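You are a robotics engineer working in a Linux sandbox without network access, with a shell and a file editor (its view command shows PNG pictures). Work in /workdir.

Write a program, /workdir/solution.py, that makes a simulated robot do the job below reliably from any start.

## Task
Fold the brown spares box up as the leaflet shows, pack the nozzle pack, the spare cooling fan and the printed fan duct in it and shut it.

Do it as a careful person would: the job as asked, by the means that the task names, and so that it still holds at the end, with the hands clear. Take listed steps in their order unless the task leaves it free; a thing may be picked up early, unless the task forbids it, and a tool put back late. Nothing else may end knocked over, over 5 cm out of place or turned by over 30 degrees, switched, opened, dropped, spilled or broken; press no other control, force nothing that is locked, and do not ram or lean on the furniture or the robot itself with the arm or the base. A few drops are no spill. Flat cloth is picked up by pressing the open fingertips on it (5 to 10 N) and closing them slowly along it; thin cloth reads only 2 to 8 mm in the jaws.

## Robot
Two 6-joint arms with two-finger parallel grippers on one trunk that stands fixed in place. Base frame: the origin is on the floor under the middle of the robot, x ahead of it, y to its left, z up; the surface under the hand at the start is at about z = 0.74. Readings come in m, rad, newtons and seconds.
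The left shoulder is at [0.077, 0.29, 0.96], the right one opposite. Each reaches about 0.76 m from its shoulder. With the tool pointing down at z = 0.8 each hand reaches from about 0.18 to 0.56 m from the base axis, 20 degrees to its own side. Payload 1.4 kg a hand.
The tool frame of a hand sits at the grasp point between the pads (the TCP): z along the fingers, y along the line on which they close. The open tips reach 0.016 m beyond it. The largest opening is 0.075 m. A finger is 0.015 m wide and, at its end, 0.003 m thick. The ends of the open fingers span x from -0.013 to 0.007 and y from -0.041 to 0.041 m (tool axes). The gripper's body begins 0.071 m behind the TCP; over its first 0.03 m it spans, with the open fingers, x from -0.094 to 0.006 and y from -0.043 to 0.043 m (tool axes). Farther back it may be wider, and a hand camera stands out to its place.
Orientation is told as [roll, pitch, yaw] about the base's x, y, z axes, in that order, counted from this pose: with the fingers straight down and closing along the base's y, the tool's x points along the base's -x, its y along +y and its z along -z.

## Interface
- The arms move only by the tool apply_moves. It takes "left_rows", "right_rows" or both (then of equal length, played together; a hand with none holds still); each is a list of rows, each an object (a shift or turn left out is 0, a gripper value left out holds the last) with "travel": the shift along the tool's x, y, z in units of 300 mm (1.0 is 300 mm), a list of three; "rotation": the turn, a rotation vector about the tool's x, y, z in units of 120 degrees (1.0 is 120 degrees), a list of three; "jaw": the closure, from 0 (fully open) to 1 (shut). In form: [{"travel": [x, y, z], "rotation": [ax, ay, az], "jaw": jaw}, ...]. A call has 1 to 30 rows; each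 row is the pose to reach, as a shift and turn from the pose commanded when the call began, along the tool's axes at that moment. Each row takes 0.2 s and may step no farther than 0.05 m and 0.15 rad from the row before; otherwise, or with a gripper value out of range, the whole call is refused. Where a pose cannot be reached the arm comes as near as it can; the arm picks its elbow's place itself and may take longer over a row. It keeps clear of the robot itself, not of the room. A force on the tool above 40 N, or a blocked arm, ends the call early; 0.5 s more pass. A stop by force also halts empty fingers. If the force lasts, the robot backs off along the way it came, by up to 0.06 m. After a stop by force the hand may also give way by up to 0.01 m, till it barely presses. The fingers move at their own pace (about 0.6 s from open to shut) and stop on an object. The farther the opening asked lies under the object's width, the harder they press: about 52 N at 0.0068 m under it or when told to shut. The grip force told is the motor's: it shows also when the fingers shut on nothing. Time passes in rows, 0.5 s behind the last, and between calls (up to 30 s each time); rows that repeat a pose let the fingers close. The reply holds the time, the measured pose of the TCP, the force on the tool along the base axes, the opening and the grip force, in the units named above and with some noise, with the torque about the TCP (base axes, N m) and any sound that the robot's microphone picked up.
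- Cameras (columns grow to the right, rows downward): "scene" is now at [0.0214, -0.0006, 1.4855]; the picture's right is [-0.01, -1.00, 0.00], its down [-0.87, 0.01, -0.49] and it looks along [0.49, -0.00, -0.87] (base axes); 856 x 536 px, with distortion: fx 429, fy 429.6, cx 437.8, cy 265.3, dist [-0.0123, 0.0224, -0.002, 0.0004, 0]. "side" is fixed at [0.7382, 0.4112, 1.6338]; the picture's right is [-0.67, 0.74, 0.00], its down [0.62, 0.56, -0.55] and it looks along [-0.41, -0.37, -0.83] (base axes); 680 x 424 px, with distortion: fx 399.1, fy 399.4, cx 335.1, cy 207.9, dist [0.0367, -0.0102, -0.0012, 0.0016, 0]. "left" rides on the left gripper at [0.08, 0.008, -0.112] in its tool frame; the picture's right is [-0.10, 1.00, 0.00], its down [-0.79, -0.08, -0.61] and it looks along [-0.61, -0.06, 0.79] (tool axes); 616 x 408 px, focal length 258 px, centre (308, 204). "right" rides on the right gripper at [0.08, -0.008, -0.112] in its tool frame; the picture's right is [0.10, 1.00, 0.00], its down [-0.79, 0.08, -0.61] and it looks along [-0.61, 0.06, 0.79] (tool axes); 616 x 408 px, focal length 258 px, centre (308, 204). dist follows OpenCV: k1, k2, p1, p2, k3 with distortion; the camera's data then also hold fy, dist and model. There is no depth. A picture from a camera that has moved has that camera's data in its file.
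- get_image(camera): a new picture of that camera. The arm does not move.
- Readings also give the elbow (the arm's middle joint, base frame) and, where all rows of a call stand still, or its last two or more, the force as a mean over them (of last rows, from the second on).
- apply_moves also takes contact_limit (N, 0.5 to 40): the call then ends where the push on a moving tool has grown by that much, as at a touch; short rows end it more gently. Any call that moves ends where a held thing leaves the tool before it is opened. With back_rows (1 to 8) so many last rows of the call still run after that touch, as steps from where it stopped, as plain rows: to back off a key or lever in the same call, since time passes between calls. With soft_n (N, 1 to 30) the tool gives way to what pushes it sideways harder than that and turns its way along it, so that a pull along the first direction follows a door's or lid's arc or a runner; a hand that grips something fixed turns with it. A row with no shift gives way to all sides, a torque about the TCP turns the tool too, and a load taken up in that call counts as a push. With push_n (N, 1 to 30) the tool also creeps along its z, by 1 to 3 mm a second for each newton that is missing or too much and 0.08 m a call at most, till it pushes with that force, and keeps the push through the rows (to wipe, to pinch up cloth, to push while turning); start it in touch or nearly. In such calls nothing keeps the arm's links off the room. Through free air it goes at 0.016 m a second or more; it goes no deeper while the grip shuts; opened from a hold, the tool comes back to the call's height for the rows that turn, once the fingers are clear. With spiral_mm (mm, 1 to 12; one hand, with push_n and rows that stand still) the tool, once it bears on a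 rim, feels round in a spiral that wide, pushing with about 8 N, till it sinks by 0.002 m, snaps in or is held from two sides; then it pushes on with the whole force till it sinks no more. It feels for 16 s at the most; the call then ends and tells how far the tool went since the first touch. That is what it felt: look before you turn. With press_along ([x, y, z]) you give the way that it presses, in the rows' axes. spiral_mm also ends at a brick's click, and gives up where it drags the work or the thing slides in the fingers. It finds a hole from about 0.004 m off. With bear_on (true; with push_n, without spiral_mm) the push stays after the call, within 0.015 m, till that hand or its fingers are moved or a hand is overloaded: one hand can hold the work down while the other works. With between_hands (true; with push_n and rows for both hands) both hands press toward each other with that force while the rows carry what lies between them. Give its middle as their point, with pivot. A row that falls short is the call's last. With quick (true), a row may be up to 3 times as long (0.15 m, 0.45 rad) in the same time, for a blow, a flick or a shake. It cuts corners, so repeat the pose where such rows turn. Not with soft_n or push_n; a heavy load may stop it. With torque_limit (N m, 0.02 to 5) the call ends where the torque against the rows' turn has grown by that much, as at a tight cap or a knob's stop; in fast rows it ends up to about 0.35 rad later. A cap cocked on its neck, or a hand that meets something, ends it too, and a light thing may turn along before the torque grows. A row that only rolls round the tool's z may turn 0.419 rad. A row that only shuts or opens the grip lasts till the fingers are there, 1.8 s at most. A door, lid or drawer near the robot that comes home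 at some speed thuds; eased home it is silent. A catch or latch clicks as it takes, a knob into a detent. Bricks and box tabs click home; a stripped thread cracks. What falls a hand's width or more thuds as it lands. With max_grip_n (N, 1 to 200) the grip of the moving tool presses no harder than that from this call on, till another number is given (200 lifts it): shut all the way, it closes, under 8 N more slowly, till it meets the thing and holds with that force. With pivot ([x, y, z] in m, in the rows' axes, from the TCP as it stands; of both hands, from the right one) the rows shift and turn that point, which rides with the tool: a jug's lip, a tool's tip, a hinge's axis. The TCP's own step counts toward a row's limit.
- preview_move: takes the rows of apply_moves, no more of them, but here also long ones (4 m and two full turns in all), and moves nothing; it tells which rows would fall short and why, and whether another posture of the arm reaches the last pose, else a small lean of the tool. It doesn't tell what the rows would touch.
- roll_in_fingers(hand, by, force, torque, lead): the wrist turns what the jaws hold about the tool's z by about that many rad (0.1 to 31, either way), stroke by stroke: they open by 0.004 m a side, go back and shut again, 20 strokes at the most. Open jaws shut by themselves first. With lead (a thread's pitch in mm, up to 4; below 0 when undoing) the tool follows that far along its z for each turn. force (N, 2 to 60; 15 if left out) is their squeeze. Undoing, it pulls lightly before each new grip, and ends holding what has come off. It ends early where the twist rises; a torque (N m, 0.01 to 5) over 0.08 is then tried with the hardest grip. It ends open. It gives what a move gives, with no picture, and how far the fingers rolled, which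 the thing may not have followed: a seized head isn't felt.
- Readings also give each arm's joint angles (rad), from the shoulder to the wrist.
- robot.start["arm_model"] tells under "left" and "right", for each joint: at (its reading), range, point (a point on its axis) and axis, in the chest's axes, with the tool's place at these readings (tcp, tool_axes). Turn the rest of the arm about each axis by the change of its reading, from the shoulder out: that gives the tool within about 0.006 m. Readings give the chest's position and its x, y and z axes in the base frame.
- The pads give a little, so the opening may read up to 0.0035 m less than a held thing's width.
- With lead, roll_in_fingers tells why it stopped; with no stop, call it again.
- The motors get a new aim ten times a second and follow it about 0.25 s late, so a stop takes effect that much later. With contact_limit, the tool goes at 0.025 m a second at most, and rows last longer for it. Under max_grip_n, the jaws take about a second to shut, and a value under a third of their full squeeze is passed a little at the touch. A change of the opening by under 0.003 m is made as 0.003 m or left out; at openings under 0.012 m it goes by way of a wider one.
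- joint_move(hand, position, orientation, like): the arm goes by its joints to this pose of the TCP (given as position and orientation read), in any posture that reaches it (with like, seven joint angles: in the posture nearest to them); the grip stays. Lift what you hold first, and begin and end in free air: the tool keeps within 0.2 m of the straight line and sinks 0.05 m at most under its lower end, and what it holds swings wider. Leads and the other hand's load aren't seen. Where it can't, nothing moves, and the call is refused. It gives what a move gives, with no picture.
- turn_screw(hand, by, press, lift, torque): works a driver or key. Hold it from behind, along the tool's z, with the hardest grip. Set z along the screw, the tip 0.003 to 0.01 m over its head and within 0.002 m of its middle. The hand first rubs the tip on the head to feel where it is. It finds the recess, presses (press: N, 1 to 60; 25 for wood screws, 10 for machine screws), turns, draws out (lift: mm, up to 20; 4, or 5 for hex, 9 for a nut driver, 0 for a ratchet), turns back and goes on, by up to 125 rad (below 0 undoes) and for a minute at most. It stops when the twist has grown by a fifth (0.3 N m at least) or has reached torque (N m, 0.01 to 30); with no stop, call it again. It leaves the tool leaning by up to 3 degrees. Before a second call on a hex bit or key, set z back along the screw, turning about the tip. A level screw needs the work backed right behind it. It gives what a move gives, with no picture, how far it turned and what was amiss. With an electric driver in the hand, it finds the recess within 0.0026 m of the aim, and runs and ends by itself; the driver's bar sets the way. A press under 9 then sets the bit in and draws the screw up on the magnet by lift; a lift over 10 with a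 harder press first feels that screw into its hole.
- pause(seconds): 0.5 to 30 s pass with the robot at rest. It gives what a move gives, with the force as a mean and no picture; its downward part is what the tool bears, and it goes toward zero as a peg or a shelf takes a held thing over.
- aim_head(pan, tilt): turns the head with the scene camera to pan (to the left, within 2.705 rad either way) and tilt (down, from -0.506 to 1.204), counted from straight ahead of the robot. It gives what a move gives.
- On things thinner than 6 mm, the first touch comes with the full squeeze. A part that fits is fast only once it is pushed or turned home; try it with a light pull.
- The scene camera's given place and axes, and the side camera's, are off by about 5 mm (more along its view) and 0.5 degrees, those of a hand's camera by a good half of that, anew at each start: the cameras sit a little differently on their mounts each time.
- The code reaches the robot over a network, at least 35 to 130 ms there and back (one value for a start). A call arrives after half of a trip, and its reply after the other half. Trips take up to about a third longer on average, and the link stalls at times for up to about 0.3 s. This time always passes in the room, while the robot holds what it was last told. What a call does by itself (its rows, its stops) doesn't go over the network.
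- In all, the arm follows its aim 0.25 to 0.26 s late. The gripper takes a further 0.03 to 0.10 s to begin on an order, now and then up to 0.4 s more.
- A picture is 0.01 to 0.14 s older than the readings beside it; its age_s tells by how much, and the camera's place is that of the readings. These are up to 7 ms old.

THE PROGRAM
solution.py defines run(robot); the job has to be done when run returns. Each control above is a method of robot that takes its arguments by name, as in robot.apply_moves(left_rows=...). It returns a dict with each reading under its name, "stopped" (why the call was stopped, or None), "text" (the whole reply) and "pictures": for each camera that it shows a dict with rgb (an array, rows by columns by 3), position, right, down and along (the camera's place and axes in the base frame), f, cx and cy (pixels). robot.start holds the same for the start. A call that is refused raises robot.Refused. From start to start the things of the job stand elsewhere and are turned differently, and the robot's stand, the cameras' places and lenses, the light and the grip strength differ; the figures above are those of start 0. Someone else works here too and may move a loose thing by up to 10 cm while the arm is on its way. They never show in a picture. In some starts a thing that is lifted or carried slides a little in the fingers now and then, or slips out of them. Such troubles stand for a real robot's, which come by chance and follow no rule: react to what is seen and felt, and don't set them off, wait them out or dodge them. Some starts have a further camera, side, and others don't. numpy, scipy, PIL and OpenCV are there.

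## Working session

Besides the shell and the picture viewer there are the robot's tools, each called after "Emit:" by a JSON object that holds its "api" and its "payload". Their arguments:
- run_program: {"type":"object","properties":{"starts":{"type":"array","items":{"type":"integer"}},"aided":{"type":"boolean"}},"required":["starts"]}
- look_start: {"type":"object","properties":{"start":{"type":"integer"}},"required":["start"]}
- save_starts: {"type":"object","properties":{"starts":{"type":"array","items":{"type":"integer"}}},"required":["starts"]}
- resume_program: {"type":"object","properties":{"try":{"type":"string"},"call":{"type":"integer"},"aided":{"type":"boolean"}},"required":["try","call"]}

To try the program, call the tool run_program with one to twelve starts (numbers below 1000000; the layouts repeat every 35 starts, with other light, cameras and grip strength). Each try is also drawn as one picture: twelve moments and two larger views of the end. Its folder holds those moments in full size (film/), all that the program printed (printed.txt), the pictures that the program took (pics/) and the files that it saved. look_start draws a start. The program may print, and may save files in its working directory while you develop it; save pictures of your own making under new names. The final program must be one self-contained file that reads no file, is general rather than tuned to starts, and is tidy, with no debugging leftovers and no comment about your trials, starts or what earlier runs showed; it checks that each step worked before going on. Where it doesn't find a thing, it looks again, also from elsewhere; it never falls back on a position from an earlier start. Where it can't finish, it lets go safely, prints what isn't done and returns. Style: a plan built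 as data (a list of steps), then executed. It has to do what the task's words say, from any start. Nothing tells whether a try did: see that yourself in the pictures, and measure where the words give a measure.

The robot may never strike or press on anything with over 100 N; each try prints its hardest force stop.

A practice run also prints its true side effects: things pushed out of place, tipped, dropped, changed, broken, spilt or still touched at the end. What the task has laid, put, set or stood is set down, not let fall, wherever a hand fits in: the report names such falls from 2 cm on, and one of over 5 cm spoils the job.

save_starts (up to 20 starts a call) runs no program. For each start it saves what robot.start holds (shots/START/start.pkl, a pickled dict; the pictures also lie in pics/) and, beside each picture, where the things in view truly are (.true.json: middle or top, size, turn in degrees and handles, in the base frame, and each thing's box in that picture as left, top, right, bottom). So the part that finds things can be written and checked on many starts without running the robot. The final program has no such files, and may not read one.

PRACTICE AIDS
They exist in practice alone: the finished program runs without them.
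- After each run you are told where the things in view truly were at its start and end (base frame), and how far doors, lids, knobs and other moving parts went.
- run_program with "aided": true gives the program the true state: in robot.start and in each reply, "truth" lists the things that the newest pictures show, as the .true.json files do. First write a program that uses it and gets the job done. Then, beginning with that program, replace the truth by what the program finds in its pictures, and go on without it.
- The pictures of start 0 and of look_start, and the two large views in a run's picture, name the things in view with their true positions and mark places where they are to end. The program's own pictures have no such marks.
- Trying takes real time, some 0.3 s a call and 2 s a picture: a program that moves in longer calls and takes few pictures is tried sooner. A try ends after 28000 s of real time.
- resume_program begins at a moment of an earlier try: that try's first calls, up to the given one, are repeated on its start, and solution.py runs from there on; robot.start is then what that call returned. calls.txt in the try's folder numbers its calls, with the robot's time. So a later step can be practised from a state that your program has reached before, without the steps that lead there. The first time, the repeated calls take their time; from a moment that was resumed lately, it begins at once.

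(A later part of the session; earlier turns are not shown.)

```bash
cd /workdir && cat src/30_vision.py src/40_belief.py
```

```text
# ---------------------------------------------------------------- pictures

CELL = 8              # pixels to a cell of the grid that tells where the robot shows


def warmth(rgb):
    """About 0.22 on card, 0 on grey things and below that on the mat, in light and shade alike."""
    return (2 * rgb[..., 0] - rgb[..., 1] - rgb[..., 2]) / (rgb.sum(-1) + 20)


def white_balance(picture):
    """Gains that take a camera's colour cast off the grey things in its picture."""
    rgb = Camera(picture).image
    grey = rgb[(abs(warmth(rgb)) < 0.13) & (abs(warmth(np.roll(rgb, -1, -1))) < 0.07) & (rgb.sum(-1) > 200)]
    return 1 / np.median(grey / grey.mean(1, keepdims=True), 0) if len(grey) > 2000 else 1.0


class Camera:
    def __init__(self, picture, gains=1.0):
        self.p = np.array(picture["position"], float)
        self.R = squared_up([picture["right"], picture["down"], picture["along"]])
        self.told = self.p, self.R
        self.f = np.array([picture["f"], picture.get("fy", picture["f"])])
        self.centre = np.array([picture["cx"], picture["cy"]]) - 0.5
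        self.dist = np.array(picture.get("dist", np.zeros(5)), float)
        self.image = cv2.GaussianBlur(np.float32(picture["rgb"] * np.ones(3) * gains), (0, 0), 0.6)
        self.size = np.array(self.image.shape[1::-1])
        self.robot = np.zeros(self.size[::-1] // CELL + 1, np.uint8)

    def project(self, points):
        local = (points - self.p) @ self.R
        depth = np.maximum(local[..., 2], 1e-3)
        x, y = local[..., 0] / depth, local[..., 1] / depth
        k1, k2, p1, p2, k3 = self.dist
        r2 = np.minimum(x * x + y * y, 3)
        swell = 1 + k1 * r2 + k2 * r2 ** 2 + k3 * r2 ** 3
        return np.stack([x * swell + 2 * p1 * x * y + p2 * (r2 + 2 * x * x),
                         y * swell + p1 * (r2 + 2 * y * y) + 2 * p2 * x * y], -1) * self.f + self.centre

    def sees(self, points, border=4):
        uv = self.project(points)
        ahead = (points - self.p) @ self.R[:, 2] > np.maximum(0.03, 0.45 * norm(points - self.p))
        return ahead & (uv > border).all(-1) & (uv < self.size - 1 - border).all(-1)

    def rays(self, uv):
        matrix = np.array([[self.f[0], 0, self.centre[0]], [0, self.f[1], self.centre[1]], [0, 0, 1]])
        flat = cv2.undistortPoints(np.array(uv, float).reshape(-1, 1, 2), matrix, self.dist).reshape(-1, 2)
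        return np.c_[flat, np.ones(len(flat))] @ self.R.T

    def mark_robot(self, hidden):
        cells = np.moveaxis(np.indices(self.robot.shape)[::-1], 0, -1)
        covered = hidden(self.p, self.p + self.rays((cells + 0.5) * CELL)).reshape(self.robot.shape)
        self.robot = cv2.dilate(covered.astype(np.uint8), np.ones((5, 5), np.uint8))

    def shows_robot(self, uv):
        cells = np.clip(uv, 0, self.size - 1).astype(int) // CELL
        return self.robot[cells[..., 1], cells[..., 0]] > 0

    def colours(self, uv):
        uv = uv.astype(np.float32)
        return cv2.remap(self.image, uv[..., 0], uv[..., 1], cv2.INTER_LINEAR, borderMode=cv2.BORDER_REPLICATE)

    def across(self, points, along, out):
        """For edge points: pixel, outward normal in the picture, and pixels outward per metre moved."""
        uv = self.project(points)
        tangent = self.project(points + along * 0.001) - uv
        normal = unit(np.stack([tangent[:, 1], -tangent[:, 0]], 1))
        scale = ((self.project(points + out * 0.001) - uv) * normal).sum(1)[:, None] * 1000
        return uv, normal * np.sign(scale), out * abs(scale)

    def profiles(self, uv, normal, reach):
        steps = np.arange(-reach, reach + 1.0)
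        return steps, self.colours(uv[:, None] + normal[:, None] * steps[:, None])


def best_peaks(steps, slope, score, radius, least):
    """Offset of the best peak of slope in each profile; nan where there is none."""
    peak = np.pad((slope[:, 1:-1] >= slope[:, :-2]) & (slope[:, 1:-1] > slope[:, 2:]), ((0, 0), (1, 1)))
    score = score * peak * (abs(steps) <= radius[:, None])
    k = (score * np.exp(-0.5 * (steps / radius[:, None]) ** 2)).argmax(1).clip(1, len(steps) - 2)
    i = np.arange(len(k))
    before, top, after = slope[i, k - 1], slope[i, k], slope[i, k + 1]
    fine = np.clip(0.5 * (before - after) / np.minimum(before - 2 * top + after, -1e-6), -1, 1)
    return np.where(score[i, k] > least, steps[k] + fine, np.nan)


class Edges:
    """The box's edges that a camera should see."""

    def __init__(self, camera, box, hidden=None):
        turns, shifts = box.turns[EDGE_PANEL], box.shifts[EDGE_PANEL]
        eye = np.einsum("nij,ni->nj", turns, camera.p - shifts)
        face = np.sign(eye[:, 2]) * np.where(((eye - EDGE_POINT) * EDGE_NORMAL).sum(1) > 0, -1, 1)
        points = np.einsum("nij,nj->ni", turns, EDGE_POINT + face[:, None] * Z * CARD / 2) + shifts
        normals = np.einsum("nij,nj->ni", turns, EDGE_NORMAL)
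        along = np.cross(turns[:, :, 2], normals)
        out = np.cross(unit(points - camera.p), along)
        k = np.flatnonzero(camera.sees(points) & (norm(out) > 0.3))
        if hidden is not None:
            k = k[~hidden(camera.p, points[k])]
        points, along, out, distance = points[k], along[k], unit(out[k]), norm(points[k] - camera.p)
        outward = 0.004 * normals[k] + face[k, None] * turns[k, :, 2] * CARD / 2
        out *= np.sign((outward * out).sum(1))[:, None]
        pixel = out * (distance / camera.f[0])[:, None]
        _, near = box.cast(camera.p, points - 1.5 * pixel, EDGE_PANEL[k])
        behind, beyond = box.cast(camera.p, points + 3 * pixel)
        level = abs((box.turns[behind, :, 2] * turns[k, :, 2]).sum(1)) > 0.9
        keep = (np.minimum(near, beyond) > 1 - 0.003 / distance) & ~(level & (abs(beyond - 1) * distance < 0.012))
        self.camera, self.panel, self.on_card = camera, EDGE_PANEL[k[keep]], behind[keep] >= 0
        self.points = points[keep]
        self.uv, self.normal, self.pull = camera.across(points[keep], along[keep], out[keep])

    def strengths(self, reach):
        steps, rgb = self.camera.profiles(self.uv, self.normal, reach + 4)
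        light, warm = rgb.sum(-1), warmth(rgb)
        inside, outside = (warm[:, :-6] + warm[:, 1:-5]) / 2, (warm[:, 6:] + warm[:, 5:-1]) / 2
        tint = 2 * rgb[..., 0] - rgb[..., 1] - rgb[..., 2]
        fade, shade = tint[:, 2:-4] - tint[:, 4:-2], abs(light[:, 2:-4] - light[:, 4:-2])
        finger = (light[:, 6:] < 0.45 * light[:, :-6]) & (outside > -0.05)
        finger &= self.camera.shows_robot(self.uv[:, None] + self.normal[:, None] * steps[6:, None])
        card = (inside > 0.13) & (inside < 0.42)
        against_room = np.where(card & (outside < 0.09) & ~finger, fade / (light[:, :-6] + 60), 0)
        against_card = np.where(card & (outside > 0.13), shade / (light[:, :-6] + light[:, 6:] + 60), 0)
        on_card = self.on_card[:, None]
        return steps[3:-3], np.where(on_card, shade, fade), np.where(on_card, against_card, against_room)

    def offsets(self, radius):
        """How many pixels farther out each edge is found; nan where it is not."""
        return best_peaks(*self.strengths(int(radius.max())), radius, 0.025)

    def fits(self, within=1.5):
        """Which edge points are found within so many pixels of their place."""
        if len(self.uv) == 0:
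            return np.zeros(0, bool)
        return abs(self.offsets(np.full(len(self.uv), int(within + 1.5)))) < within


def merit(fits):
    return fits.sum() - 0.5 * (~fits).sum()


FINGER_LINE = np.array([(7, 6.6, -8), (7, 2.7, 15), (6.6, 0, 15.7), (-5, 0, 16), (-14, 0, 6)]) / 1000


def finger_edges(gap):
    """Points and directions along the outline of both fingertips, in the tool frame."""
    points, along = [], []
    for side in (-1, 1):
        line = (FINGER_LINE + Y * gap / 2) * [1, side, 1]
        for j, (a, b) in enumerate(zip(line, line[1:])):
            for share in [0.5] * 4 if j == 1 else np.linspace(0.2, 0.85, 5):
                points.append(a + (b - a) * share)
                along.append(unit(b - a) * side)
    return np.array(points), np.array(along)


# ---------------------------------------------------------------- what is known of box, arms and cameras

def layout():
    sizes = [("box", 6), ("creases", len(NAMES)), ("scene", 6)]
    sizes += [((hand, name), 6) for hand in HANDS for name in ERRORS]
    ends = np.cumsum([size for _, size in sizes])
    return {key: slice(end - size, end) for (key, size), end in zip(sizes, ends)}, ends[-1]


SLOT, STATES = layout()


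class Belief:
    """A Kalman filter over the box's pose and creases and the errors of arms and cameras."""

    def __init__(self, arms):
        self.arms = arms
        self.box = Box([0.4, 0, TABLE + CARD / 2], np.eye(3), np.zeros(len(NAMES)))
        self.P = np.eye(STATES) * 1e-12
        self.locked = []      # creases that can no longer move
        self.forget_scene()
        for hand in HANDS:
            for name, spread in ERRORS.items():
                self.doubt(SLOT[hand, name], spread)
        self.seen_at = {hand: arms[hand].q.copy() for hand in HANDS}

    def doubt(self, slot, spread):
        """Forget these states but for the given spread."""
        self.P[slot, :] = self.P[:, slot] = 0
        self.P[slot, slot] = np.diag(np.square(spread) + 1e-12)

    def forget_scene(self):
        self.scene = np.zeros(6)
        self.doubt(SLOT["scene"], [0.005, 0.005, 0.007, 0.009, 0.009, 0.009])

    def place(self, x, y, yaw, shift=0.008, twist=2.0):
        """The box lies on the table about here."""
        self.box = Box([x, y, TABLE + CARD / 2], about(Z, yaw), self.box.angles)
        self.doubt(SLOT["box"], [shift, shift, 0.0003, 0.002, 0.002, np.radians(twist)])

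    def loosen(self, shift, twist, bend=2):
        """The box may have slid (m, degrees), and its raised panels may have been nudged (degrees)."""
        self.P[SLOT["box"], SLOT["box"]] += np.diag([shift, shift, 0, 0, 0, np.radians(twist)]) ** 2
        raised = [abs(self.box[name]) > 6 and name not in self.locked for name in NAMES]
        self.P[SLOT["creases"], SLOT["creases"]] += np.diag(np.radians(bend) * np.array(raised)) ** 2

    def distrust_arms(self):
        """What was learnt of the arms' errors may be partly wrong."""
        for hand, (name, spread) in product(HANDS, ERRORS.items()):
            self.P[SLOT[hand, name], SLOT[hand, name]] += np.diag(np.square(0.1 * spread))

    def expect(self, spread, **degrees):
        self.box = self.box.folded(**degrees)
        for name in degrees:
            i = SLOT["creases"].start + INDEX[name]
            self.doubt(slice(i, i + 1), [np.radians(spread)])

    def lock(self, *names):
        """These creases are held square from now on."""
        self.expect(0.3, **dict.fromkeys(names, 89.7))
        self.locked += names

    def unsettle(self, *names):
        """These creases are about to be bent, and may end at any angle."""
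        self.expect(30, **{name: self.box[name] for name in names})

    def spread(self, name):
        i = SLOT["creases"].start + INDEX[name]
        return np.degrees(np.sqrt(self.P[i, i]))

    def snapshot(self):
        return self.box, self.scene, {hand: dict(arm.errors) for hand, arm in self.arms.items()}, self.P.copy()

    def go_back(self, snapshot):
        self.shift_from(snapshot, np.zeros(STATES))
        self.P = snapshot[3].copy()

    def shift_from(self, snapshot, dx):
        box, scene, errors, _ = snapshot
        move = dx[SLOT["box"]]
        self.box = Box(box.p + move[:3], turn(move[3:]) @ box.R, box.angles + dx[SLOT["creases"]])
        self.scene = scene + dx[SLOT["scene"]]
        for hand, arm in self.arms.items():
            arm.errors = {name: errors[hand][name] + dx[SLOT[hand, name]] for name in ERRORS}

    def fade_play(self, hand):
        """What a picture told of an arm's play holds only near that posture."""
        arm, slot = self.arms[hand], SLOT[hand, "play"]
        kept = 0.9 * np.exp(-norm(arm.q - self.seen_at[hand]) / 0.3)
        self.P[slot, :] *= kept
        self.P[:, slot] *= kept
        self.P[slot, slot] += np.diag(ERRORS["play"] ** 2) * (1 - kept ** 2)
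        arm.errors["play"] = arm.errors["play"] * kept
        self.seen_at[hand] = arm.q.copy()

    def set_camera(self, camera, name):
        """Put the camera where it truly is; return how it moves with each state."""
        J = np.zeros((6, STATES))
        if name not in HANDS:
            camera.p, camera.R = camera.told[0] + self.scene[:3], turn(self.scene[3:]) @ camera.told[1]
            J[:, SLOT["scene"]] = np.eye(6)
            return J
        arm = self.arms[name]
        p, R, points, axes = arm.true_chain(arm.q, arm.aim)
        mount = arm.errors["mount"]
        camera.p, camera.R = p + R @ (arm.eye + mount[:3]), R @ turn(mount[3:]) @ arm.eye_axes
        joints = arm.jacobian(camera.p, points, axes)
        J[:, SLOT[name, "zero"]] = J[:, SLOT[name, "play"]] = joints
        J[:, SLOT[name, "flex"]] = joints * arm.load(arm.q, arm.aim)
        J[:, SLOT[name, "mount"]] = np.kron(np.eye(2), R)
        J[:, SLOT[name, "foot"]] = np.block([[np.eye(3), -skew(camera.p - points[0])], [np.zeros((3, 3)), np.eye(3)]])
        return J

    def box_rows(self, edges, camera_moves):
        """Pixels that each edge point moves outward per unit of each state."""
        box, pull, points = self.box, edges.pull, edges.points
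        H = -np.c_[pull, np.cross(points - edges.camera.p, pull)] @ camera_moves
        H[:, SLOT["box"]] += np.c_[pull, np.cross(points - box.p, pull)]
        for i in range(1, len(NAMES)):
            pivot, axis = box.turns[i] @ PIVOT[i] + box.shifts[i], box.turns[i] @ AXIS[i]
            H[:, SLOT["creases"].start + i] = np.cross(points - pivot, pull) @ axis * CARRIES[i, edges.panel]
        return H

    def refine(self, measure, radii):
        """Fit the states to what measure(radius, P) finds, searching ever more narrowly."""
        start, dx, P = self.snapshot(), np.zeros(STATES), self.P
        prior = np.linalg.inv(self.P)
        for radius in radii:
            H, offsets, noise, searched = measure(radius, self.P)
            found = np.isfinite(offsets)
            H, offsets, noise, step = H[found], offsets[found], noise[found], np.zeros(STATES)
            for _ in range(5):
                weight = 1 / (1 + ((offsets - H @ step) / np.maximum(0.7, searched[found] / 4)) ** 2) / noise ** 2
                P = np.linalg.inv(H.T * weight @ H + prior)
                step = P @ (H.T * weight @ offsets - prior @ dx)
            dx = dx + step
            self.shift_from(start, dx)
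        self.P = (P + P.T) / 2

    def see_box(self, camera, name, hidden=None):
        """Take in a picture; return the box's edges in it."""
        def measure(radius, P):
            camera_moves = self.set_camera(camera, name)
            edges = Edges(camera, self.box, hidden)
            if len(edges.uv) == 0:
                return np.zeros((0, STATES)), np.zeros(0), np.zeros(0), np.zeros(0)
            H = self.box_rows(edges, camera_moves)
            searched = np.clip(2.5 * np.sqrt((H @ P * H).sum(1)), 3, radius)
            return H, edges.offsets(searched), np.where(edges.on_card, 2.0, 1.0), searched

        self.refine(measure, (40, 28, 20, 14, 9, 6, 4, 3, 3) if name in HANDS else (12, 9, 6, 4, 3, 3))
        self.set_camera(camera, name)
        return Edges(camera, self.box, hidden)

    def see_best(self, camera, name, guesses, hidden):
        """Take in a picture under that one of several guesses which it bears out best."""
        start, results = self.snapshot(), []
        for guess in guesses:
            self.go_back(start)
            guess()
            edges = self.see_box(camera, name, hidden)
            results.append((merit(edges.fits()), self.snapshot(), edges))
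        _, best, edges = max(results, key=lambda result: result[0])
        self.go_back(best)
        return edges

    def reseat(self, edges, name, hidden):
        """Where a picture fits poorly, try whether the box has been shifted."""
        def shifted(x, y):
            self.loosen(0.006, 3)
            self.box = Box(self.box.p + (x, y, 0), self.box.R, self.box.angles)

        fits, start = edges.fits(), self.snapshot()
        if fits.sum() < 0.62 * len(fits):
            shifts = [partial(shifted, *shift) for shift in ((0, 0), (0.01, 0), (-0.01, 0), (0, 0.01), (0, -0.01))]
            moved = self.see_best(edges.camera, name, shifts, hidden)
            if merit(moved.fits()) > merit(fits) + 0.15 * len(fits):
                log('    reseat',fits.sum(),moved.fits().sum(),fm(self.box.p-start[0].p,1e3))
                return moved
            self.go_back(start)
            self.set_camera(edges.camera, name)
        return edges

    def mend(self, edges, name, hidden, suspects):
        """Try the suspect panel, or those of several that the picture does not bear out, at all other angles."""
        def own(edges):
            return edges.fits()[edges.panel == INDEX[crease]]

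        def share(edges):
            return (own(edges).sum() + 2) / (len(own(edges)) + 4)

        for crease in suspects:
            if crease in self.locked or len(suspects) > 1 and share(edges) > 0.3:
                continue
            start = self.snapshot()
            self.set_camera(edges.camera, name)
            boxes = [self.box.folded(**{crease: angle}) for angle in range(-50, 121, 5)]
            boxes = [box for box in boxes if box.corners(crease)[:, 2].min() > TABLE - 0.002]
            angle = max(boxes or [self.box], key=lambda box: merit(Edges(edges.camera, box, hidden).fits(4.5)))[crease]
            if abs(angle - self.box[crease]) > 7:
                self.loosen(0.001, 0.5, 3)
                self.expect(4, **{crease: angle})
                mended = self.see_box(edges.camera, name, hidden)
                gain = merit(mended.fits()) - merit(edges.fits())
                more = mended.fits().sum() - edges.fits().sum()
                if share(mended) > 0.55 and min(gain, more - 6) > 0 and gain + merit(own(mended)) - merit(own(edges)) > 24:
                    log('    mend',crease,f'{start[0][crease]:.0f}>{self.box[crease]:.0f} share {share(mended):.2f} gain',gain)
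                    edges = mended
                else:
                    self.go_back(start)
                    self.set_camera(edges.camera, name)
        return edges

    def see_fingers(self, camera, hand):
        """The open fingertips show how the hand's camera sits on its mount."""
        arm = self.arms[hand]
        tips, along = finger_edges(arm.gap)

        def measure(radius, _):
            self.set_camera(camera, hand)
            p, R = arm.pose()
            points = tips @ R.T + p
            uv, normal, pull = camera.across(points, along @ R.T, unit(np.cross(points - camera.p, along @ R.T)))
            steps, rgb = camera.profiles(uv, normal, radius + 2)
            light, searched = rgb.sum(-1), np.full(len(uv), radius)
            slope = light[:, 2:] - light[:, :-2]
            H = np.zeros((len(uv), STATES))
            H[:, SLOT[hand, "mount"]] = -np.c_[pull @ R, np.cross(points - camera.p, pull) @ R]
            offsets = best_peaks(steps[1:-1], slope, slope / (light[:, :-2] + 60), searched, 0.2)
            return H, offsets, np.full(len(uv), 0.8), searched

        self.refine(measure, (14, 9, 5, 3, 3))
```

```bash
cd /workdir && cat src/45_room.py src/47_find.py src/50_rig.py
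```

```text
# ---------------------------------------------------------------- keeping clear

def hand_balls():
    """Balls that fill the hand: centre with the jaws shut, side that it opens to, radius."""
    rows = []
    for depth in (0.0015, 0.007, 0.013, 0.020, 0.027, 0.035, 0.044, 0.054, 0.064, 0.074):
        r = np.interp(depth, (0, 0.026, 0.046, 0.066), (0.003, 0.007, 0.015, 0.024)) / 2
        for x in np.linspace(0.007 - r, r - 0.005 - 0.93 * depth, 2 + int(depth / 0.016)):
            rows += [(x, side * r, REACH - depth, side, r) for side in (-1, 1)]
    rows += [(x, y, -0.087, 0, 0.017) for x in (-0.079, -0.056, -0.032, -0.009) for y in (-0.03, 0, 0.03)]
    rows += [(-0.044, 0, -0.115, 0, 0.033), (-0.044, 0, -0.15, 0, 0.033)]
    rows += [(0.08, 0, -0.112, 0, 0.022), (0.045, 0, -0.122, 0, 0.012), (0.015, 0, -0.122, 0, 0.012)]
    rows = np.array(rows)
    return rows[:, :3], rows[:, 3], rows[:, 4]


HAND_BALLS, HAND_SIDES, HAND_RADII = hand_balls()
RADII = np.r_[HAND_RADII, 0.036, 0.036, np.full(9, 0.045)]
FINGER_BALLS = np.r_[HAND_SIDES != 0, np.zeros(11, bool)]


def balls(arm, q, gap):
    """Centres of the balls that fill hand and arm."""
    p, R, at, axes = arm.true_chain(q)
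    hand = (HAND_BALLS + np.outer(HAND_SIDES, Y) * gap / 2) @ R.T + p
    return np.vstack([hand, at[4], at[4] + 0.025 * axes[4], np.linspace(at[3], at[2], 6),
                      np.linspace(at[2], at[1], 5)[1:4]])


def block_distance(points, middle, axes, half):
    beyond = abs((points - middle) @ axes) - half
    return norm(np.maximum(beyond, 0)) + np.minimum(beyond.max(-1), 0)


TRUNK = np.array([-0.037, 0, 0.437]), np.eye(3), np.array([0.2, 0.42, 0.437])
LEAFLET_SIZE, LEAFLET_LEAN = np.array([0.006, 0.42, 0.297]), 30


def leaflet_block(x, y, yaw):
    """The leaflet, from the middle of its foot."""
    axes = about(Z, yaw) @ about(Y, LEAFLET_LEAN)
    return np.array([x, y, TABLE]) + axes[:, 2] * LEAFLET_SIZE[2] / 2, axes, LEAFLET_SIZE / 2


class Room:
    """What the arms have to keep clear of."""

    def __init__(self, arms):
        self.arms, self.blocks = arms, {"trunk": TRUNK}
        self.dice = np.random.default_rng(0)
        self.laden = None      # the hand that holds a spare

    def clearance(self, hand, q, gap, box=None, other=None):
        """Least room round the arm; without a box, the fingers may touch the table."""
        points = balls(self.arms[hand], q, gap)
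        room = points[:, 2] - TABLE + (FINGER_BALLS if box is None else 0)
        for block in self.blocks.values():
            room = np.minimum(room, block_distance(points, *block))
        if box is not None:
            room = np.minimum(room, box.distance(points))
        if other is not None:
            room = np.minimum(room, (norm(points[:, None] - other) - RADII).min(1) - 0.015)
        return (room - RADII).min()

    def route(self, hand, first, last, gap, box, other, margin=0.025):
        """Postures that lead from first to last through free air."""
        arm = self.arms[hand]
        ends = [self.clearance(hand, q, gap, box, other) - 0.002 for q in (first, last)]

        def free(a, b):
            for share in self.dice.permutation(np.linspace(0, 1, int(abs(b - a).max() / 0.03) + 2)):
                q = a + (b - a) * share
                wanted = min(margin, *(room + 0.03 * abs(q - end).max() for room, end in zip(ends, (first, last))))
                if self.clearance(hand, q, gap, box, other) < wanted:
                    return False
            return True

        def raised(q, lift):
            p, R = arm.true_chain(q)[:2]
            return arm.solve(p + lift, R, q, 0.15)[0]

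        if free(first, last):
            return [last]
        for attempt in range(60):
            lifts = Z * (0.04 + 0.02 * min(attempt, 6)) + self.dice.normal(size=(2, 3)) * 0.05 * (attempt > 4)
            a, b = raised(first, lifts[0]), raised(last, lifts[1])
            middle = raised((a + b) / 2, Z * 0.05 + self.dice.normal(size=3) * 0.06) if attempt > 15 else (a + b) / 2
            if free(first, a) and free(b, last) and free(a, middle) and free(middle, b):
                return [a, middle, b, last]
        raise Setback(f"the {hand} arm finds no free way")

    def hides(self, eye, points):
        """Which points an arm hides from the eye."""
        hidden = np.zeros(len(points), bool)
        length = norm(points - eye)
        rays = (points - eye) / length[:, None]
        for hand, arm in self.arms.items():
            centres = np.vstack([balls(arm, arm.q, arm.gap), arm.pose()[0]]) - eye
            radii = np.r_[RADII, arm.gap / 2 * (hand == self.laden)]
            ahead = rays @ centres.T
            inside = norm(centres) ** 2 - ahead ** 2 < (1.2 * radii + 0.004 * (radii > 0)) ** 2
            hidden |= (inside & (ahead > radii) & (ahead < length[:, None]) & (norm(centres) > 1.6 * radii)
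                       & (norm(centres) > 0.045)).any(1)
        return hidden


# ---------------------------------------------------------------- finding things

def prism(outline, heights):
    """Corners (m) of an upright solid on this outline (mm)."""
    foot = np.c_[outline, np.zeros(len(outline))]
    return np.vstack([foot, foot + np.outer(np.broadcast_to(heights, len(foot)), Z)]) / 1000


def cuboid(length, width, height):
    return prism(whole([(length / 2, -width / 2), (length / 2, width / 2)]), height)


BOARD = cuboid(120, 290, 9)
PACK, FAN, DUCT = "nozzle pack", "cooling fan", "fan duct"
SPARES = {PACK: cuboid(58, 38, 18), FAN: cuboid(40, 40, 20),
          DUCT: prism(whole([(21, -22), (14, 8), (14, 22)]), (5, 20, 20, 20, 20, 5))}
ALIKE = {PACK: 180, FAN: 90, DUCT: 360}       # degrees of turn after which a spare looks the same


def block_round(solid, foot, yaw):
    return foot + Z * solid[:, 2].max() / 2, about(Z, yaw), np.ptp(solid, axis=0) / 2


class TopView:
    """A picture laid flat on a level plane, round a middle point."""

    def __init__(self, camera, middle, reach, pitch, hidden):
        self.eye, self.middle, self.pitch = camera.p, np.array(middle, float), pitch
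        xs, ys = (np.arange(-r, r, pitch) for r in np.broadcast_to(reach, 2))
        self.points = middle + np.stack(np.broadcast_arrays(xs[:, None], ys, 0.0), -1)
        self.rgb = camera.colours(camera.project(self.points))
        covered = [hidden(camera.p, rows.reshape(-1, 3)) for rows in np.array_split(self.points, 8)]
        self.seen = camera.sees(self.points) & ~np.concatenate(covered).reshape(self.rgb.shape[:2])
        self.warmth, self.light = warmth(self.rgb), self.rgb.sum(-1)

    def brush(self, radius):
        return cv2.getStructuringElement(cv2.MORPH_ELLIPSE, (2 * int(radius / self.pitch) + 1,) * 2)

    def shows_card(self):
        return (self.warmth > 0.13) & (self.warmth < 0.45)

    def shows_mat(self):
        red, green, blue = np.moveaxis(self.rgb, -1, 0)
        return self.seen & (green > 1.25 * red + 4) & (green > 1.05 * blue)

    def filled(self, mask):
        """The mask with each of its patches filled out to its convex hull."""
        mask = cv2.morphologyEx(mask.astype(np.uint8), cv2.MORPH_CLOSE, self.brush(0.005))
        for outline in cv2.findContours(mask, cv2.RETR_EXTERNAL, cv2.CHAIN_APPROX_SIMPLE)[0]:
            if len(outline) > 2 and np.ptp(outline, axis=0).max() * self.pitch < 0.1:
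                cv2.fillConvexPoly(mask, cv2.convexHull(outline), 1)
        return mask > 0

    def around(self, mask, radius):
        return cv2.dilate(mask.astype(np.uint8), self.brush(radius)) > 0

    def shows(self, spare):
        """Where the colours of a spare are: the duct is orange, the fan black, the pack blue round a white label."""
        red, green, blue = np.moveaxis(self.rgb, -1, 0)
        usual = np.percentile(self.light[self.seen], 60) if self.seen.any() else 0
        bluish = self.seen & (blue > 1.35 * red + 8) & (blue > 1.1 * green)
        if spare == DUCT:
            return self.warmth > 0.46
        if spare == FAN:
            dark = self.seen & (self.light < 0.43 * usual) & ~bluish
            core = self.filled(dark & (abs(self.warmth) < 0.15))
            more = dark & (abs(self.warmth) < 0.3) & self.around(core, 0.005)
            more |= dark & (self.light < 0.25 * usual) & (abs(self.warmth) < 0.2) & self.around(core, 0.025)
        else:
            core = self.filled(bluish)
            label = ((self.light > 1.2 * usual) & (self.warmth < 0.12)).astype(np.uint8)
            _, patches, sizes, _ = cv2.connectedComponentsWithStats(label)
            label = (label > 0) & (sizes[patches, cv2.CC_STAT_AREA] * self.pitch ** 2 < 0.002)
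            flank = (self.light < 0.3 * usual) & (self.warmth < 0.04) & ~self.shows_mat()
            more = label & self.around(core, 0.03) | flank & self.around(core, 0.012)
        shown = (core | self.seen & more).astype(np.uint8)
        return cv2.morphologyEx(shown, cv2.MORPH_CLOSE, self.brush(0.012)) > 0

    def find(self, shown, solids, yaws, band, allowed=True):
        """Where a thing of these solids covers what is shown best, with none of it in a band around.

        Returns the fit (1 at best), the thing's foot and its yaw.
        """
        def shadow(points):
            rays = points + self.middle - self.eye
            return (self.eye - self.middle + rays * (self.middle - self.eye)[2] / rays[:, 2:])[:, 1::-1] / self.pitch

        best = -1, self.middle, 0
        for yaw in yaws:
            outlines = [shadow(solid @ about(Z, yaw).T) for solid in solids]
            half = int(abs(np.vstack(outlines)).max() + band / self.pitch) + 2
            inside = np.zeros((2 * half + 1,) * 2, np.uint8)
            for outline in outlines:
                cv2.fillConvexPoly(inside, cv2.convexHull(np.int32((outline + half) * 16)), 1, shift=4)
            around = cv2.dilate(inside, self.brush(band)) - inside
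            pattern = (inside / inside.sum() - around / around.sum()).astype(np.float32) / 2
            evidence = np.pad(np.where(shown, 1, -1) * self.seen, half).astype(np.float32)
            fit = np.where(allowed, cv2.matchTemplate(evidence, pattern, cv2.TM_CCORR), -1)
            if fit.max() > best[0]:
                peak = self.points.reshape(-1, 3)[fit.argmax()]
                plateau = (fit > fit.max() - 0.005) & (norm(self.points - peak) < 0.01)
                best = fit.max(), self.points[plateau].mean(0), yaw
        return best


def find_leaflet(camera, near, hidden):
    """Contrast of the best-fitting leaflet outline, and the middle and yaw of its foot."""
    shares = np.linspace(-0.9, 0.9, 12)[:, None]
    sides = [(Y, Z), (Y, -Z), (Z, Y), (Z, -Y)]
    border = np.vstack([(shares * along + out) * LEAFLET_SIZE / 2 for along, out in sides])
    outward = np.repeat([out for _, out in sides], len(shares), 0)
    best = 0, (near[0] + 0.2, near[1], 0.0)
    for step, counts, offset in ((0.012, (12, 20, 8), 0.012), (0.004, (5, 5, 5), 0.005)):
        (x, y, yaw), best = best[1], (0, best[1])
        dx, dy, turns = (np.arange(-n, n + 1) * step for n in counts)
        shifts = np.array(list(product(dx, dy, [0])))
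        for turned in yaw + 330 * turns:
            middle, axes, _ = leaflet_block(x, y, turned)
            inside, outside = (camera.colours(camera.project(middle + shifts[:, None] + rim @ axes.T))[..., 0]
                               for rim in (border - offset * outward, border + offset * outward))
            contrast = np.clip((inside - outside) / (inside + outside + 20), -0.1, 0.12)
            score = (contrast * ~hidden(camera.p, middle + border @ axes.T)).mean(1)
            if score.max() > best[0]:
                best = score.max(), (*(shifts[score.argmax(), :2] + (x, y)), turned)
    return best


# ---------------------------------------------------------------- moving

class Pose:
    """A pose of the tool, told by the tip of one finger (-1, 1) or the middle between the tips (0)."""

    def __init__(self, tip, R, gap=OPEN, finger=0, force=(0, 0, 0), torque=(0, 0, 0)):
        self.tip, self.R, self.gap, self.finger = np.array(tip, float), R, gap, finger
        self.force, self.torque = np.array(force, float), np.array(torque, float)

    @property
    def point(self):
        return np.array([0.001, self.finger * max(self.gap, 0) / 2, REACH])

    @property
    def p(self):
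        return self.tip - self.R @ self.point

    def changed(self, shift=(0, 0, 0), **changes):
        return Pose(**{**vars(self), "tip": self.tip + shift, **changes})

    def by(self, finger):
        """The same pose, told by another finger."""
        return self.changed(self.R[:, 1] * (finger - self.finger) * self.gap / 2, finger=finger)

    def toward(self, other, share):
        start = vars(self.by(other.finger))
        blend = {key: start[key] + (value - start[key]) * share for key, value in vars(other).items() if key != "R"}
        return Pose(R=self.R @ turn(rotvec(self.R.T @ other.R) * share), **blend)


def tool_axes(fingers, camera=None, closing=None):
    """Tool axes from the fingers' direction and roughly where the camera sits or the jaws close."""
    z = unit(fingers)
    y = unit(np.cross(z, camera)) if closing is None else unit(closing - z * (z @ closing))
    return np.column_stack([np.cross(y, z), y, z])


DOWN = tool_axes(-Z, camera=-X)


class Rig:
    """The robot, moved by joint paths and by true poses."""

    def __init__(self, robot):
        self.robot = robot
        self.arms = {hand: Arm(hand, robot.start) for hand in HANDS}
        self.belief, self.room = Belief(self.arms), Room(self.arms)
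        self.goal = {hand: self.here(hand) for hand in HANDS}
        self.gains = {name: white_balance(picture) for name, picture in robot.start["pictures"].items()}
        self.heard = ""

    @property
    def box(self):
        return self.belief.box

    def here(self, hand):
        arm = self.arms[hand]
        p, R = arm.pose()
        return Pose(p + R @ (0.001, 0, REACH), R, arm.gap)

    def take(self, reply):
        for arm in self.arms.values():
            arm.read(reply)
        self.heard += " ".join(line for line in reply["text"].splitlines() if line.startswith("heard"))
        return reply

    def play(self, paths, **options):
        """Run through joint paths {hand: [(readings, gap), ...]}, a row for each entry."""
        while any(paths.values()):
            paths = {hand: self.paced(hand, path) for hand, path in paths.items()}
            count = max(len(path) for path in paths.values())
            paths = {hand: path + path[-1:] * (count - len(path)) for hand, path in paths.items()}
            rows = {hand + "_rows": self.arms[hand].rows(path[:30]) for hand, path in paths.items()}
            reply = self.take(self.robot.apply_moves(**rows, **options))
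            short = re.search(r"\(row (\d+):.*short by", reply["text"])
            if reply["stopped"] and not short:
                for hand, arm in self.arms.items():
                    arm.aim_here()
                    arm.adrift, self.goal[hand] = True, self.here(hand)
                raise (Slipped if "left the tool" in reply["stopped"] else Setback)(reply["stopped"])
            if short:
                for hand in paths:
                    arm = self.arms[hand]
                    arm.wanted, arm.aim, arm.aim_pose = arm.aims[min(int(short[1]), len(arm.aims)) - 1]
                    arm.adrift, self.goal[hand] = True, self.here(hand)
                raise Setback("a move fell short")
            paths = {hand: path[30:] for hand, path in paths.items()}

    def paced(self, hand, path):
        """The path with rows put in wherever a step would be too long."""
        arm, out = self.arms[hand], []
        last, last_pose = arm.wanted, arm.chain(arm.wanted)
        for q, gap in path:
            p, R = arm.chain(q)[:2]
            count = int(max(norm(p - last_pose[0]) / 0.036, norm(rotvec(last_pose[1].T @ R)) / 0.11,
                            abs(q - last).max() / 0.14)) + 1
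            out += [(last + (q - last) * k / count, gap) for k in range(1, count + 1)]
            last, last_pose = q, (p, R)
        return out

    def joint_path(self, hand, poses):
        arm, path = self.arms[hand], []
        q = arm.q
        for pose in poses:
            q, short = arm.solve(pose.p, pose.R, q)
            if short > 0.03:
                raise Setback(f"the {hand} arm does not reach")
            aim = q + arm.straining(q, pose.tip, pose.force, pose.torque)
            path.append((np.clip(aim, arm.limits[0] + 0.01, arm.limits[1] - 0.01), pose.gap))
        return path

    def follow(self, step=0.008, squeeze=200, bite=0.0, **routes):
        """Take each hand through its poses in straight lines, by about step (m) a row.

        The jaws aim bite (m) under the poses' gap, and press with squeeze (N) at most.
        """
        routes = {hand: [self.goal[hand]] + (r if isinstance(r, list) else [r]) for hand, r in routes.items()}
        legs = max(len(r) for r in routes.values())
        routes = {hand: r + r[-1:] * (legs - len(r)) for hand, r in routes.items()}
        dense = {hand: [] for hand in routes}
        for k in range(legs - 1):
            count = int(max(max(norm(a.p - b.p), 0.06 * norm(rotvec(a.R.T @ b.R)), abs(a.gap - b.gap) / 2,
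                                norm(a.force - b.force) * step / 4) / step
                            for a, b in (r[k:k + 2] for r in routes.values()))) + 1
            for hand, r in routes.items():
                dense[hand] += [r[k].toward(r[k + 1], (j + 1) / count) for j in range(count)]
        paths = {hand: self.joint_path(hand, poses) for hand, poses in dense.items()}
        self.goal.update({hand: r[-1] for hand, r in routes.items()})
        self.play({hand: [(q, gap - bite) for q, gap in path] for hand, path in paths.items()}, max_grip_n=squeeze)

    def persist(self, hand, pose, step, rows=1):
        """Go to the pose even though what the fingers touch gives way meanwhile."""
        for _ in range(3):
            with suppress(Slipped):
                return self.follow(step, **{hand: [pose] * rows})

    def insist(self, hand, pose, most, step=0.005, **grip):
        """Go to the pose against a resistance of up to `most` N; returns how far it is missed."""
        force = self.goal[hand].force
        for _ in range(4):
            self.follow(step, **grip, **{hand: pose.changed(force=force)})
            miss = pose.tip - self.here(hand).by(pose.finger).tip
            if norm(miss) < 0.002 or norm(force) > 0.99 * most:
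                break
            force = force + 0.8 * self.arms[hand].stiffness(pose.tip) @ miss
            force *= min(1, most / norm(force))
        return miss

    def wait(self, seconds):
        self.take(self.robot.pause(seconds=seconds))

    def swing(self, hand, postures, gap):
        """Go by the joints through these postures."""
        path, last = [], self.arms[hand].wanted
        for q in postures:
            count = int(abs(q - last).max() / 0.1) + 1
            path += [(last + (q - last) * k / count, gap) for k in range(1, count + 1)]
            last = q
        self.play({hand: path})
        self.goal[hand] = self.here(hand)

    def other_balls(self, hand):
        other = self.arms[OTHER[hand]]
        return balls(other, other.q, other.gap)

    def posture(self, hand, pose, within=0.001):
        """Readings that reach the pose, or None."""
        arm = self.arms[hand]
        bearing = np.arctan2(*(pose.p - arm.points[0])[1::-1])
        for seed in (arm.q, arm.facing(bearing)):
            q, short = arm.solve(pose.p, pose.R, seed)
            if short < within:
                return q
        return None

    def bears(self, hand, q, pose):
        """Whether the arm can be aimed as far beyond the posture as the pose's force needs."""
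        arm = self.arms[hand]
        if not pose.force.any():
            return True
        strain = arm.straining(q, pose.tip, pose.force, pose.torque)
        room = block_distance(balls(arm, q + strain, pose.gap), *TRUNK) - RADII
        return abs(strain).max() < 0.44 and room.min() > 0.005

    def rehearse(self, hand, poses, touching=NAMES):
        """Postures for as many of the poses as the arm can go through, and its least margin up to each.

        The hand may touch the panels named in touching, and those that lie flat.
        """
        arm, q = self.arms[hand], self.posture(hand, poses[0])
        postures, margins, touching = [], [1.0], [*touching, *self.box.flat()]
        for pose in poses if q is not None else ():
            before = q
            q, short = arm.solve(pose.p, pose.R, q)
            margin = min((q - arm.limits[0]).min(), (arm.limits[1] - q).min(), (q[2] - 0.15) / 2,
                         30 * self.room.clearance(hand, q, pose.gap),
                         0.06 + 20 * (self.box.distance(balls(arm, q, pose.gap), touching) - RADII).min())
            if short > 0.001 or abs(q - before).max() > 1.2 or margin < 0.06 or not self.bears(hand, q, pose):
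                break
            postures.append(q)
            margins.append(min(margin, margins[-1]))
        return postures, margins[1:]

    def ease(self, hand, poses, touching=NAMES):
        """The least margin with which an arm goes through all these poses, 0 if it cannot."""
        postures, margins = self.rehearse(hand, poses, touching)
        return margins[-1] if len(postures) == len(poses) else 0.0

    def go(self, hand, pose):
        """Bring the hand to the pose through free air."""
        q = self.posture(hand, pose, 0.01)
        if q is None:
            raise Setback(f"the {hand} arm does not reach")
        self.go_to_posture(hand, q, pose.gap)
        self.goal[hand] = pose

    def go_to_posture(self, hand, q, gap):
        arm = self.arms[hand]
        way = self.room.route(hand, arm.wanted, q, max(gap, arm.gap), self.box, self.other_balls(hand))
        self.swing(hand, way, gap)
        if arm.adrift:
            p, R = arm.aim_pose
            angles = Rotation.from_matrix(R @ np.diag([-1.0, 1.0, -1.0])).as_euler("xyz")
            self.take(self.robot.joint_move(hand=hand, position=p.tolist(), orientation=angles.tolist(),
                                            like=np.insert(arm.aim, 2, 0).tolist()))
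            arm.adrift = False

    def look(self, name, guesses=(lambda: None,), suspects=()):
        """Take in a picture of the box; one that does not bear out where the box should be changes nothing."""
        camera, belief = self.picture(name), self.belief
        before = belief.snapshot()
        edges = belief.see_best(camera, name, guesses, self.room.hides)
        if name in HANDS:
            edges = belief.mend(belief.reseat(edges, name, self.room.hides), name, self.room.hides, suspects)
        fits = edges.fits()
        seen_log(self,name,before,edges,fits)
        if fits.sum() < max(25, 0.45 * len(fits)):
            belief.go_back(before)
            raise Setback("the box is not as it was thought to be")
        return camera

    def gauge(self, hand, name, low, high):
        """Look how far a crease stands, which should be somewhere from low to high."""
        angles = np.linspace(high, low, int((high - low) / 18) + 2)
        self.look(hand, [partial(self.belief.expect, 8, **{name: angle}) for angle in angles], [name])
        return self.box[name]

    def picture(self, name):
        camera = Camera(self.robot.get_image(camera=name)["pictures"][name], self.gains[name])
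        if name in HANDS:
            arm = self.arms[name]
            R = camera.R @ arm.eye_axes.T
            p, _, points, axes = arm.chain(arm.q)
            crept = np.r_[camera.p - R @ arm.eye - arm.told[0], rotvec(R @ arm.told[1].T)]
            arm.q = arm.q + np.linalg.lstsq(arm.jacobian(p, points, axes), crept, rcond=0.02)[0]
            arm.told = camera.p - R @ arm.eye, R
            self.belief.fade_play(name)
        self.belief.set_camera(camera, name)
        camera.mark_robot(self.room.hides)
        return camera
```

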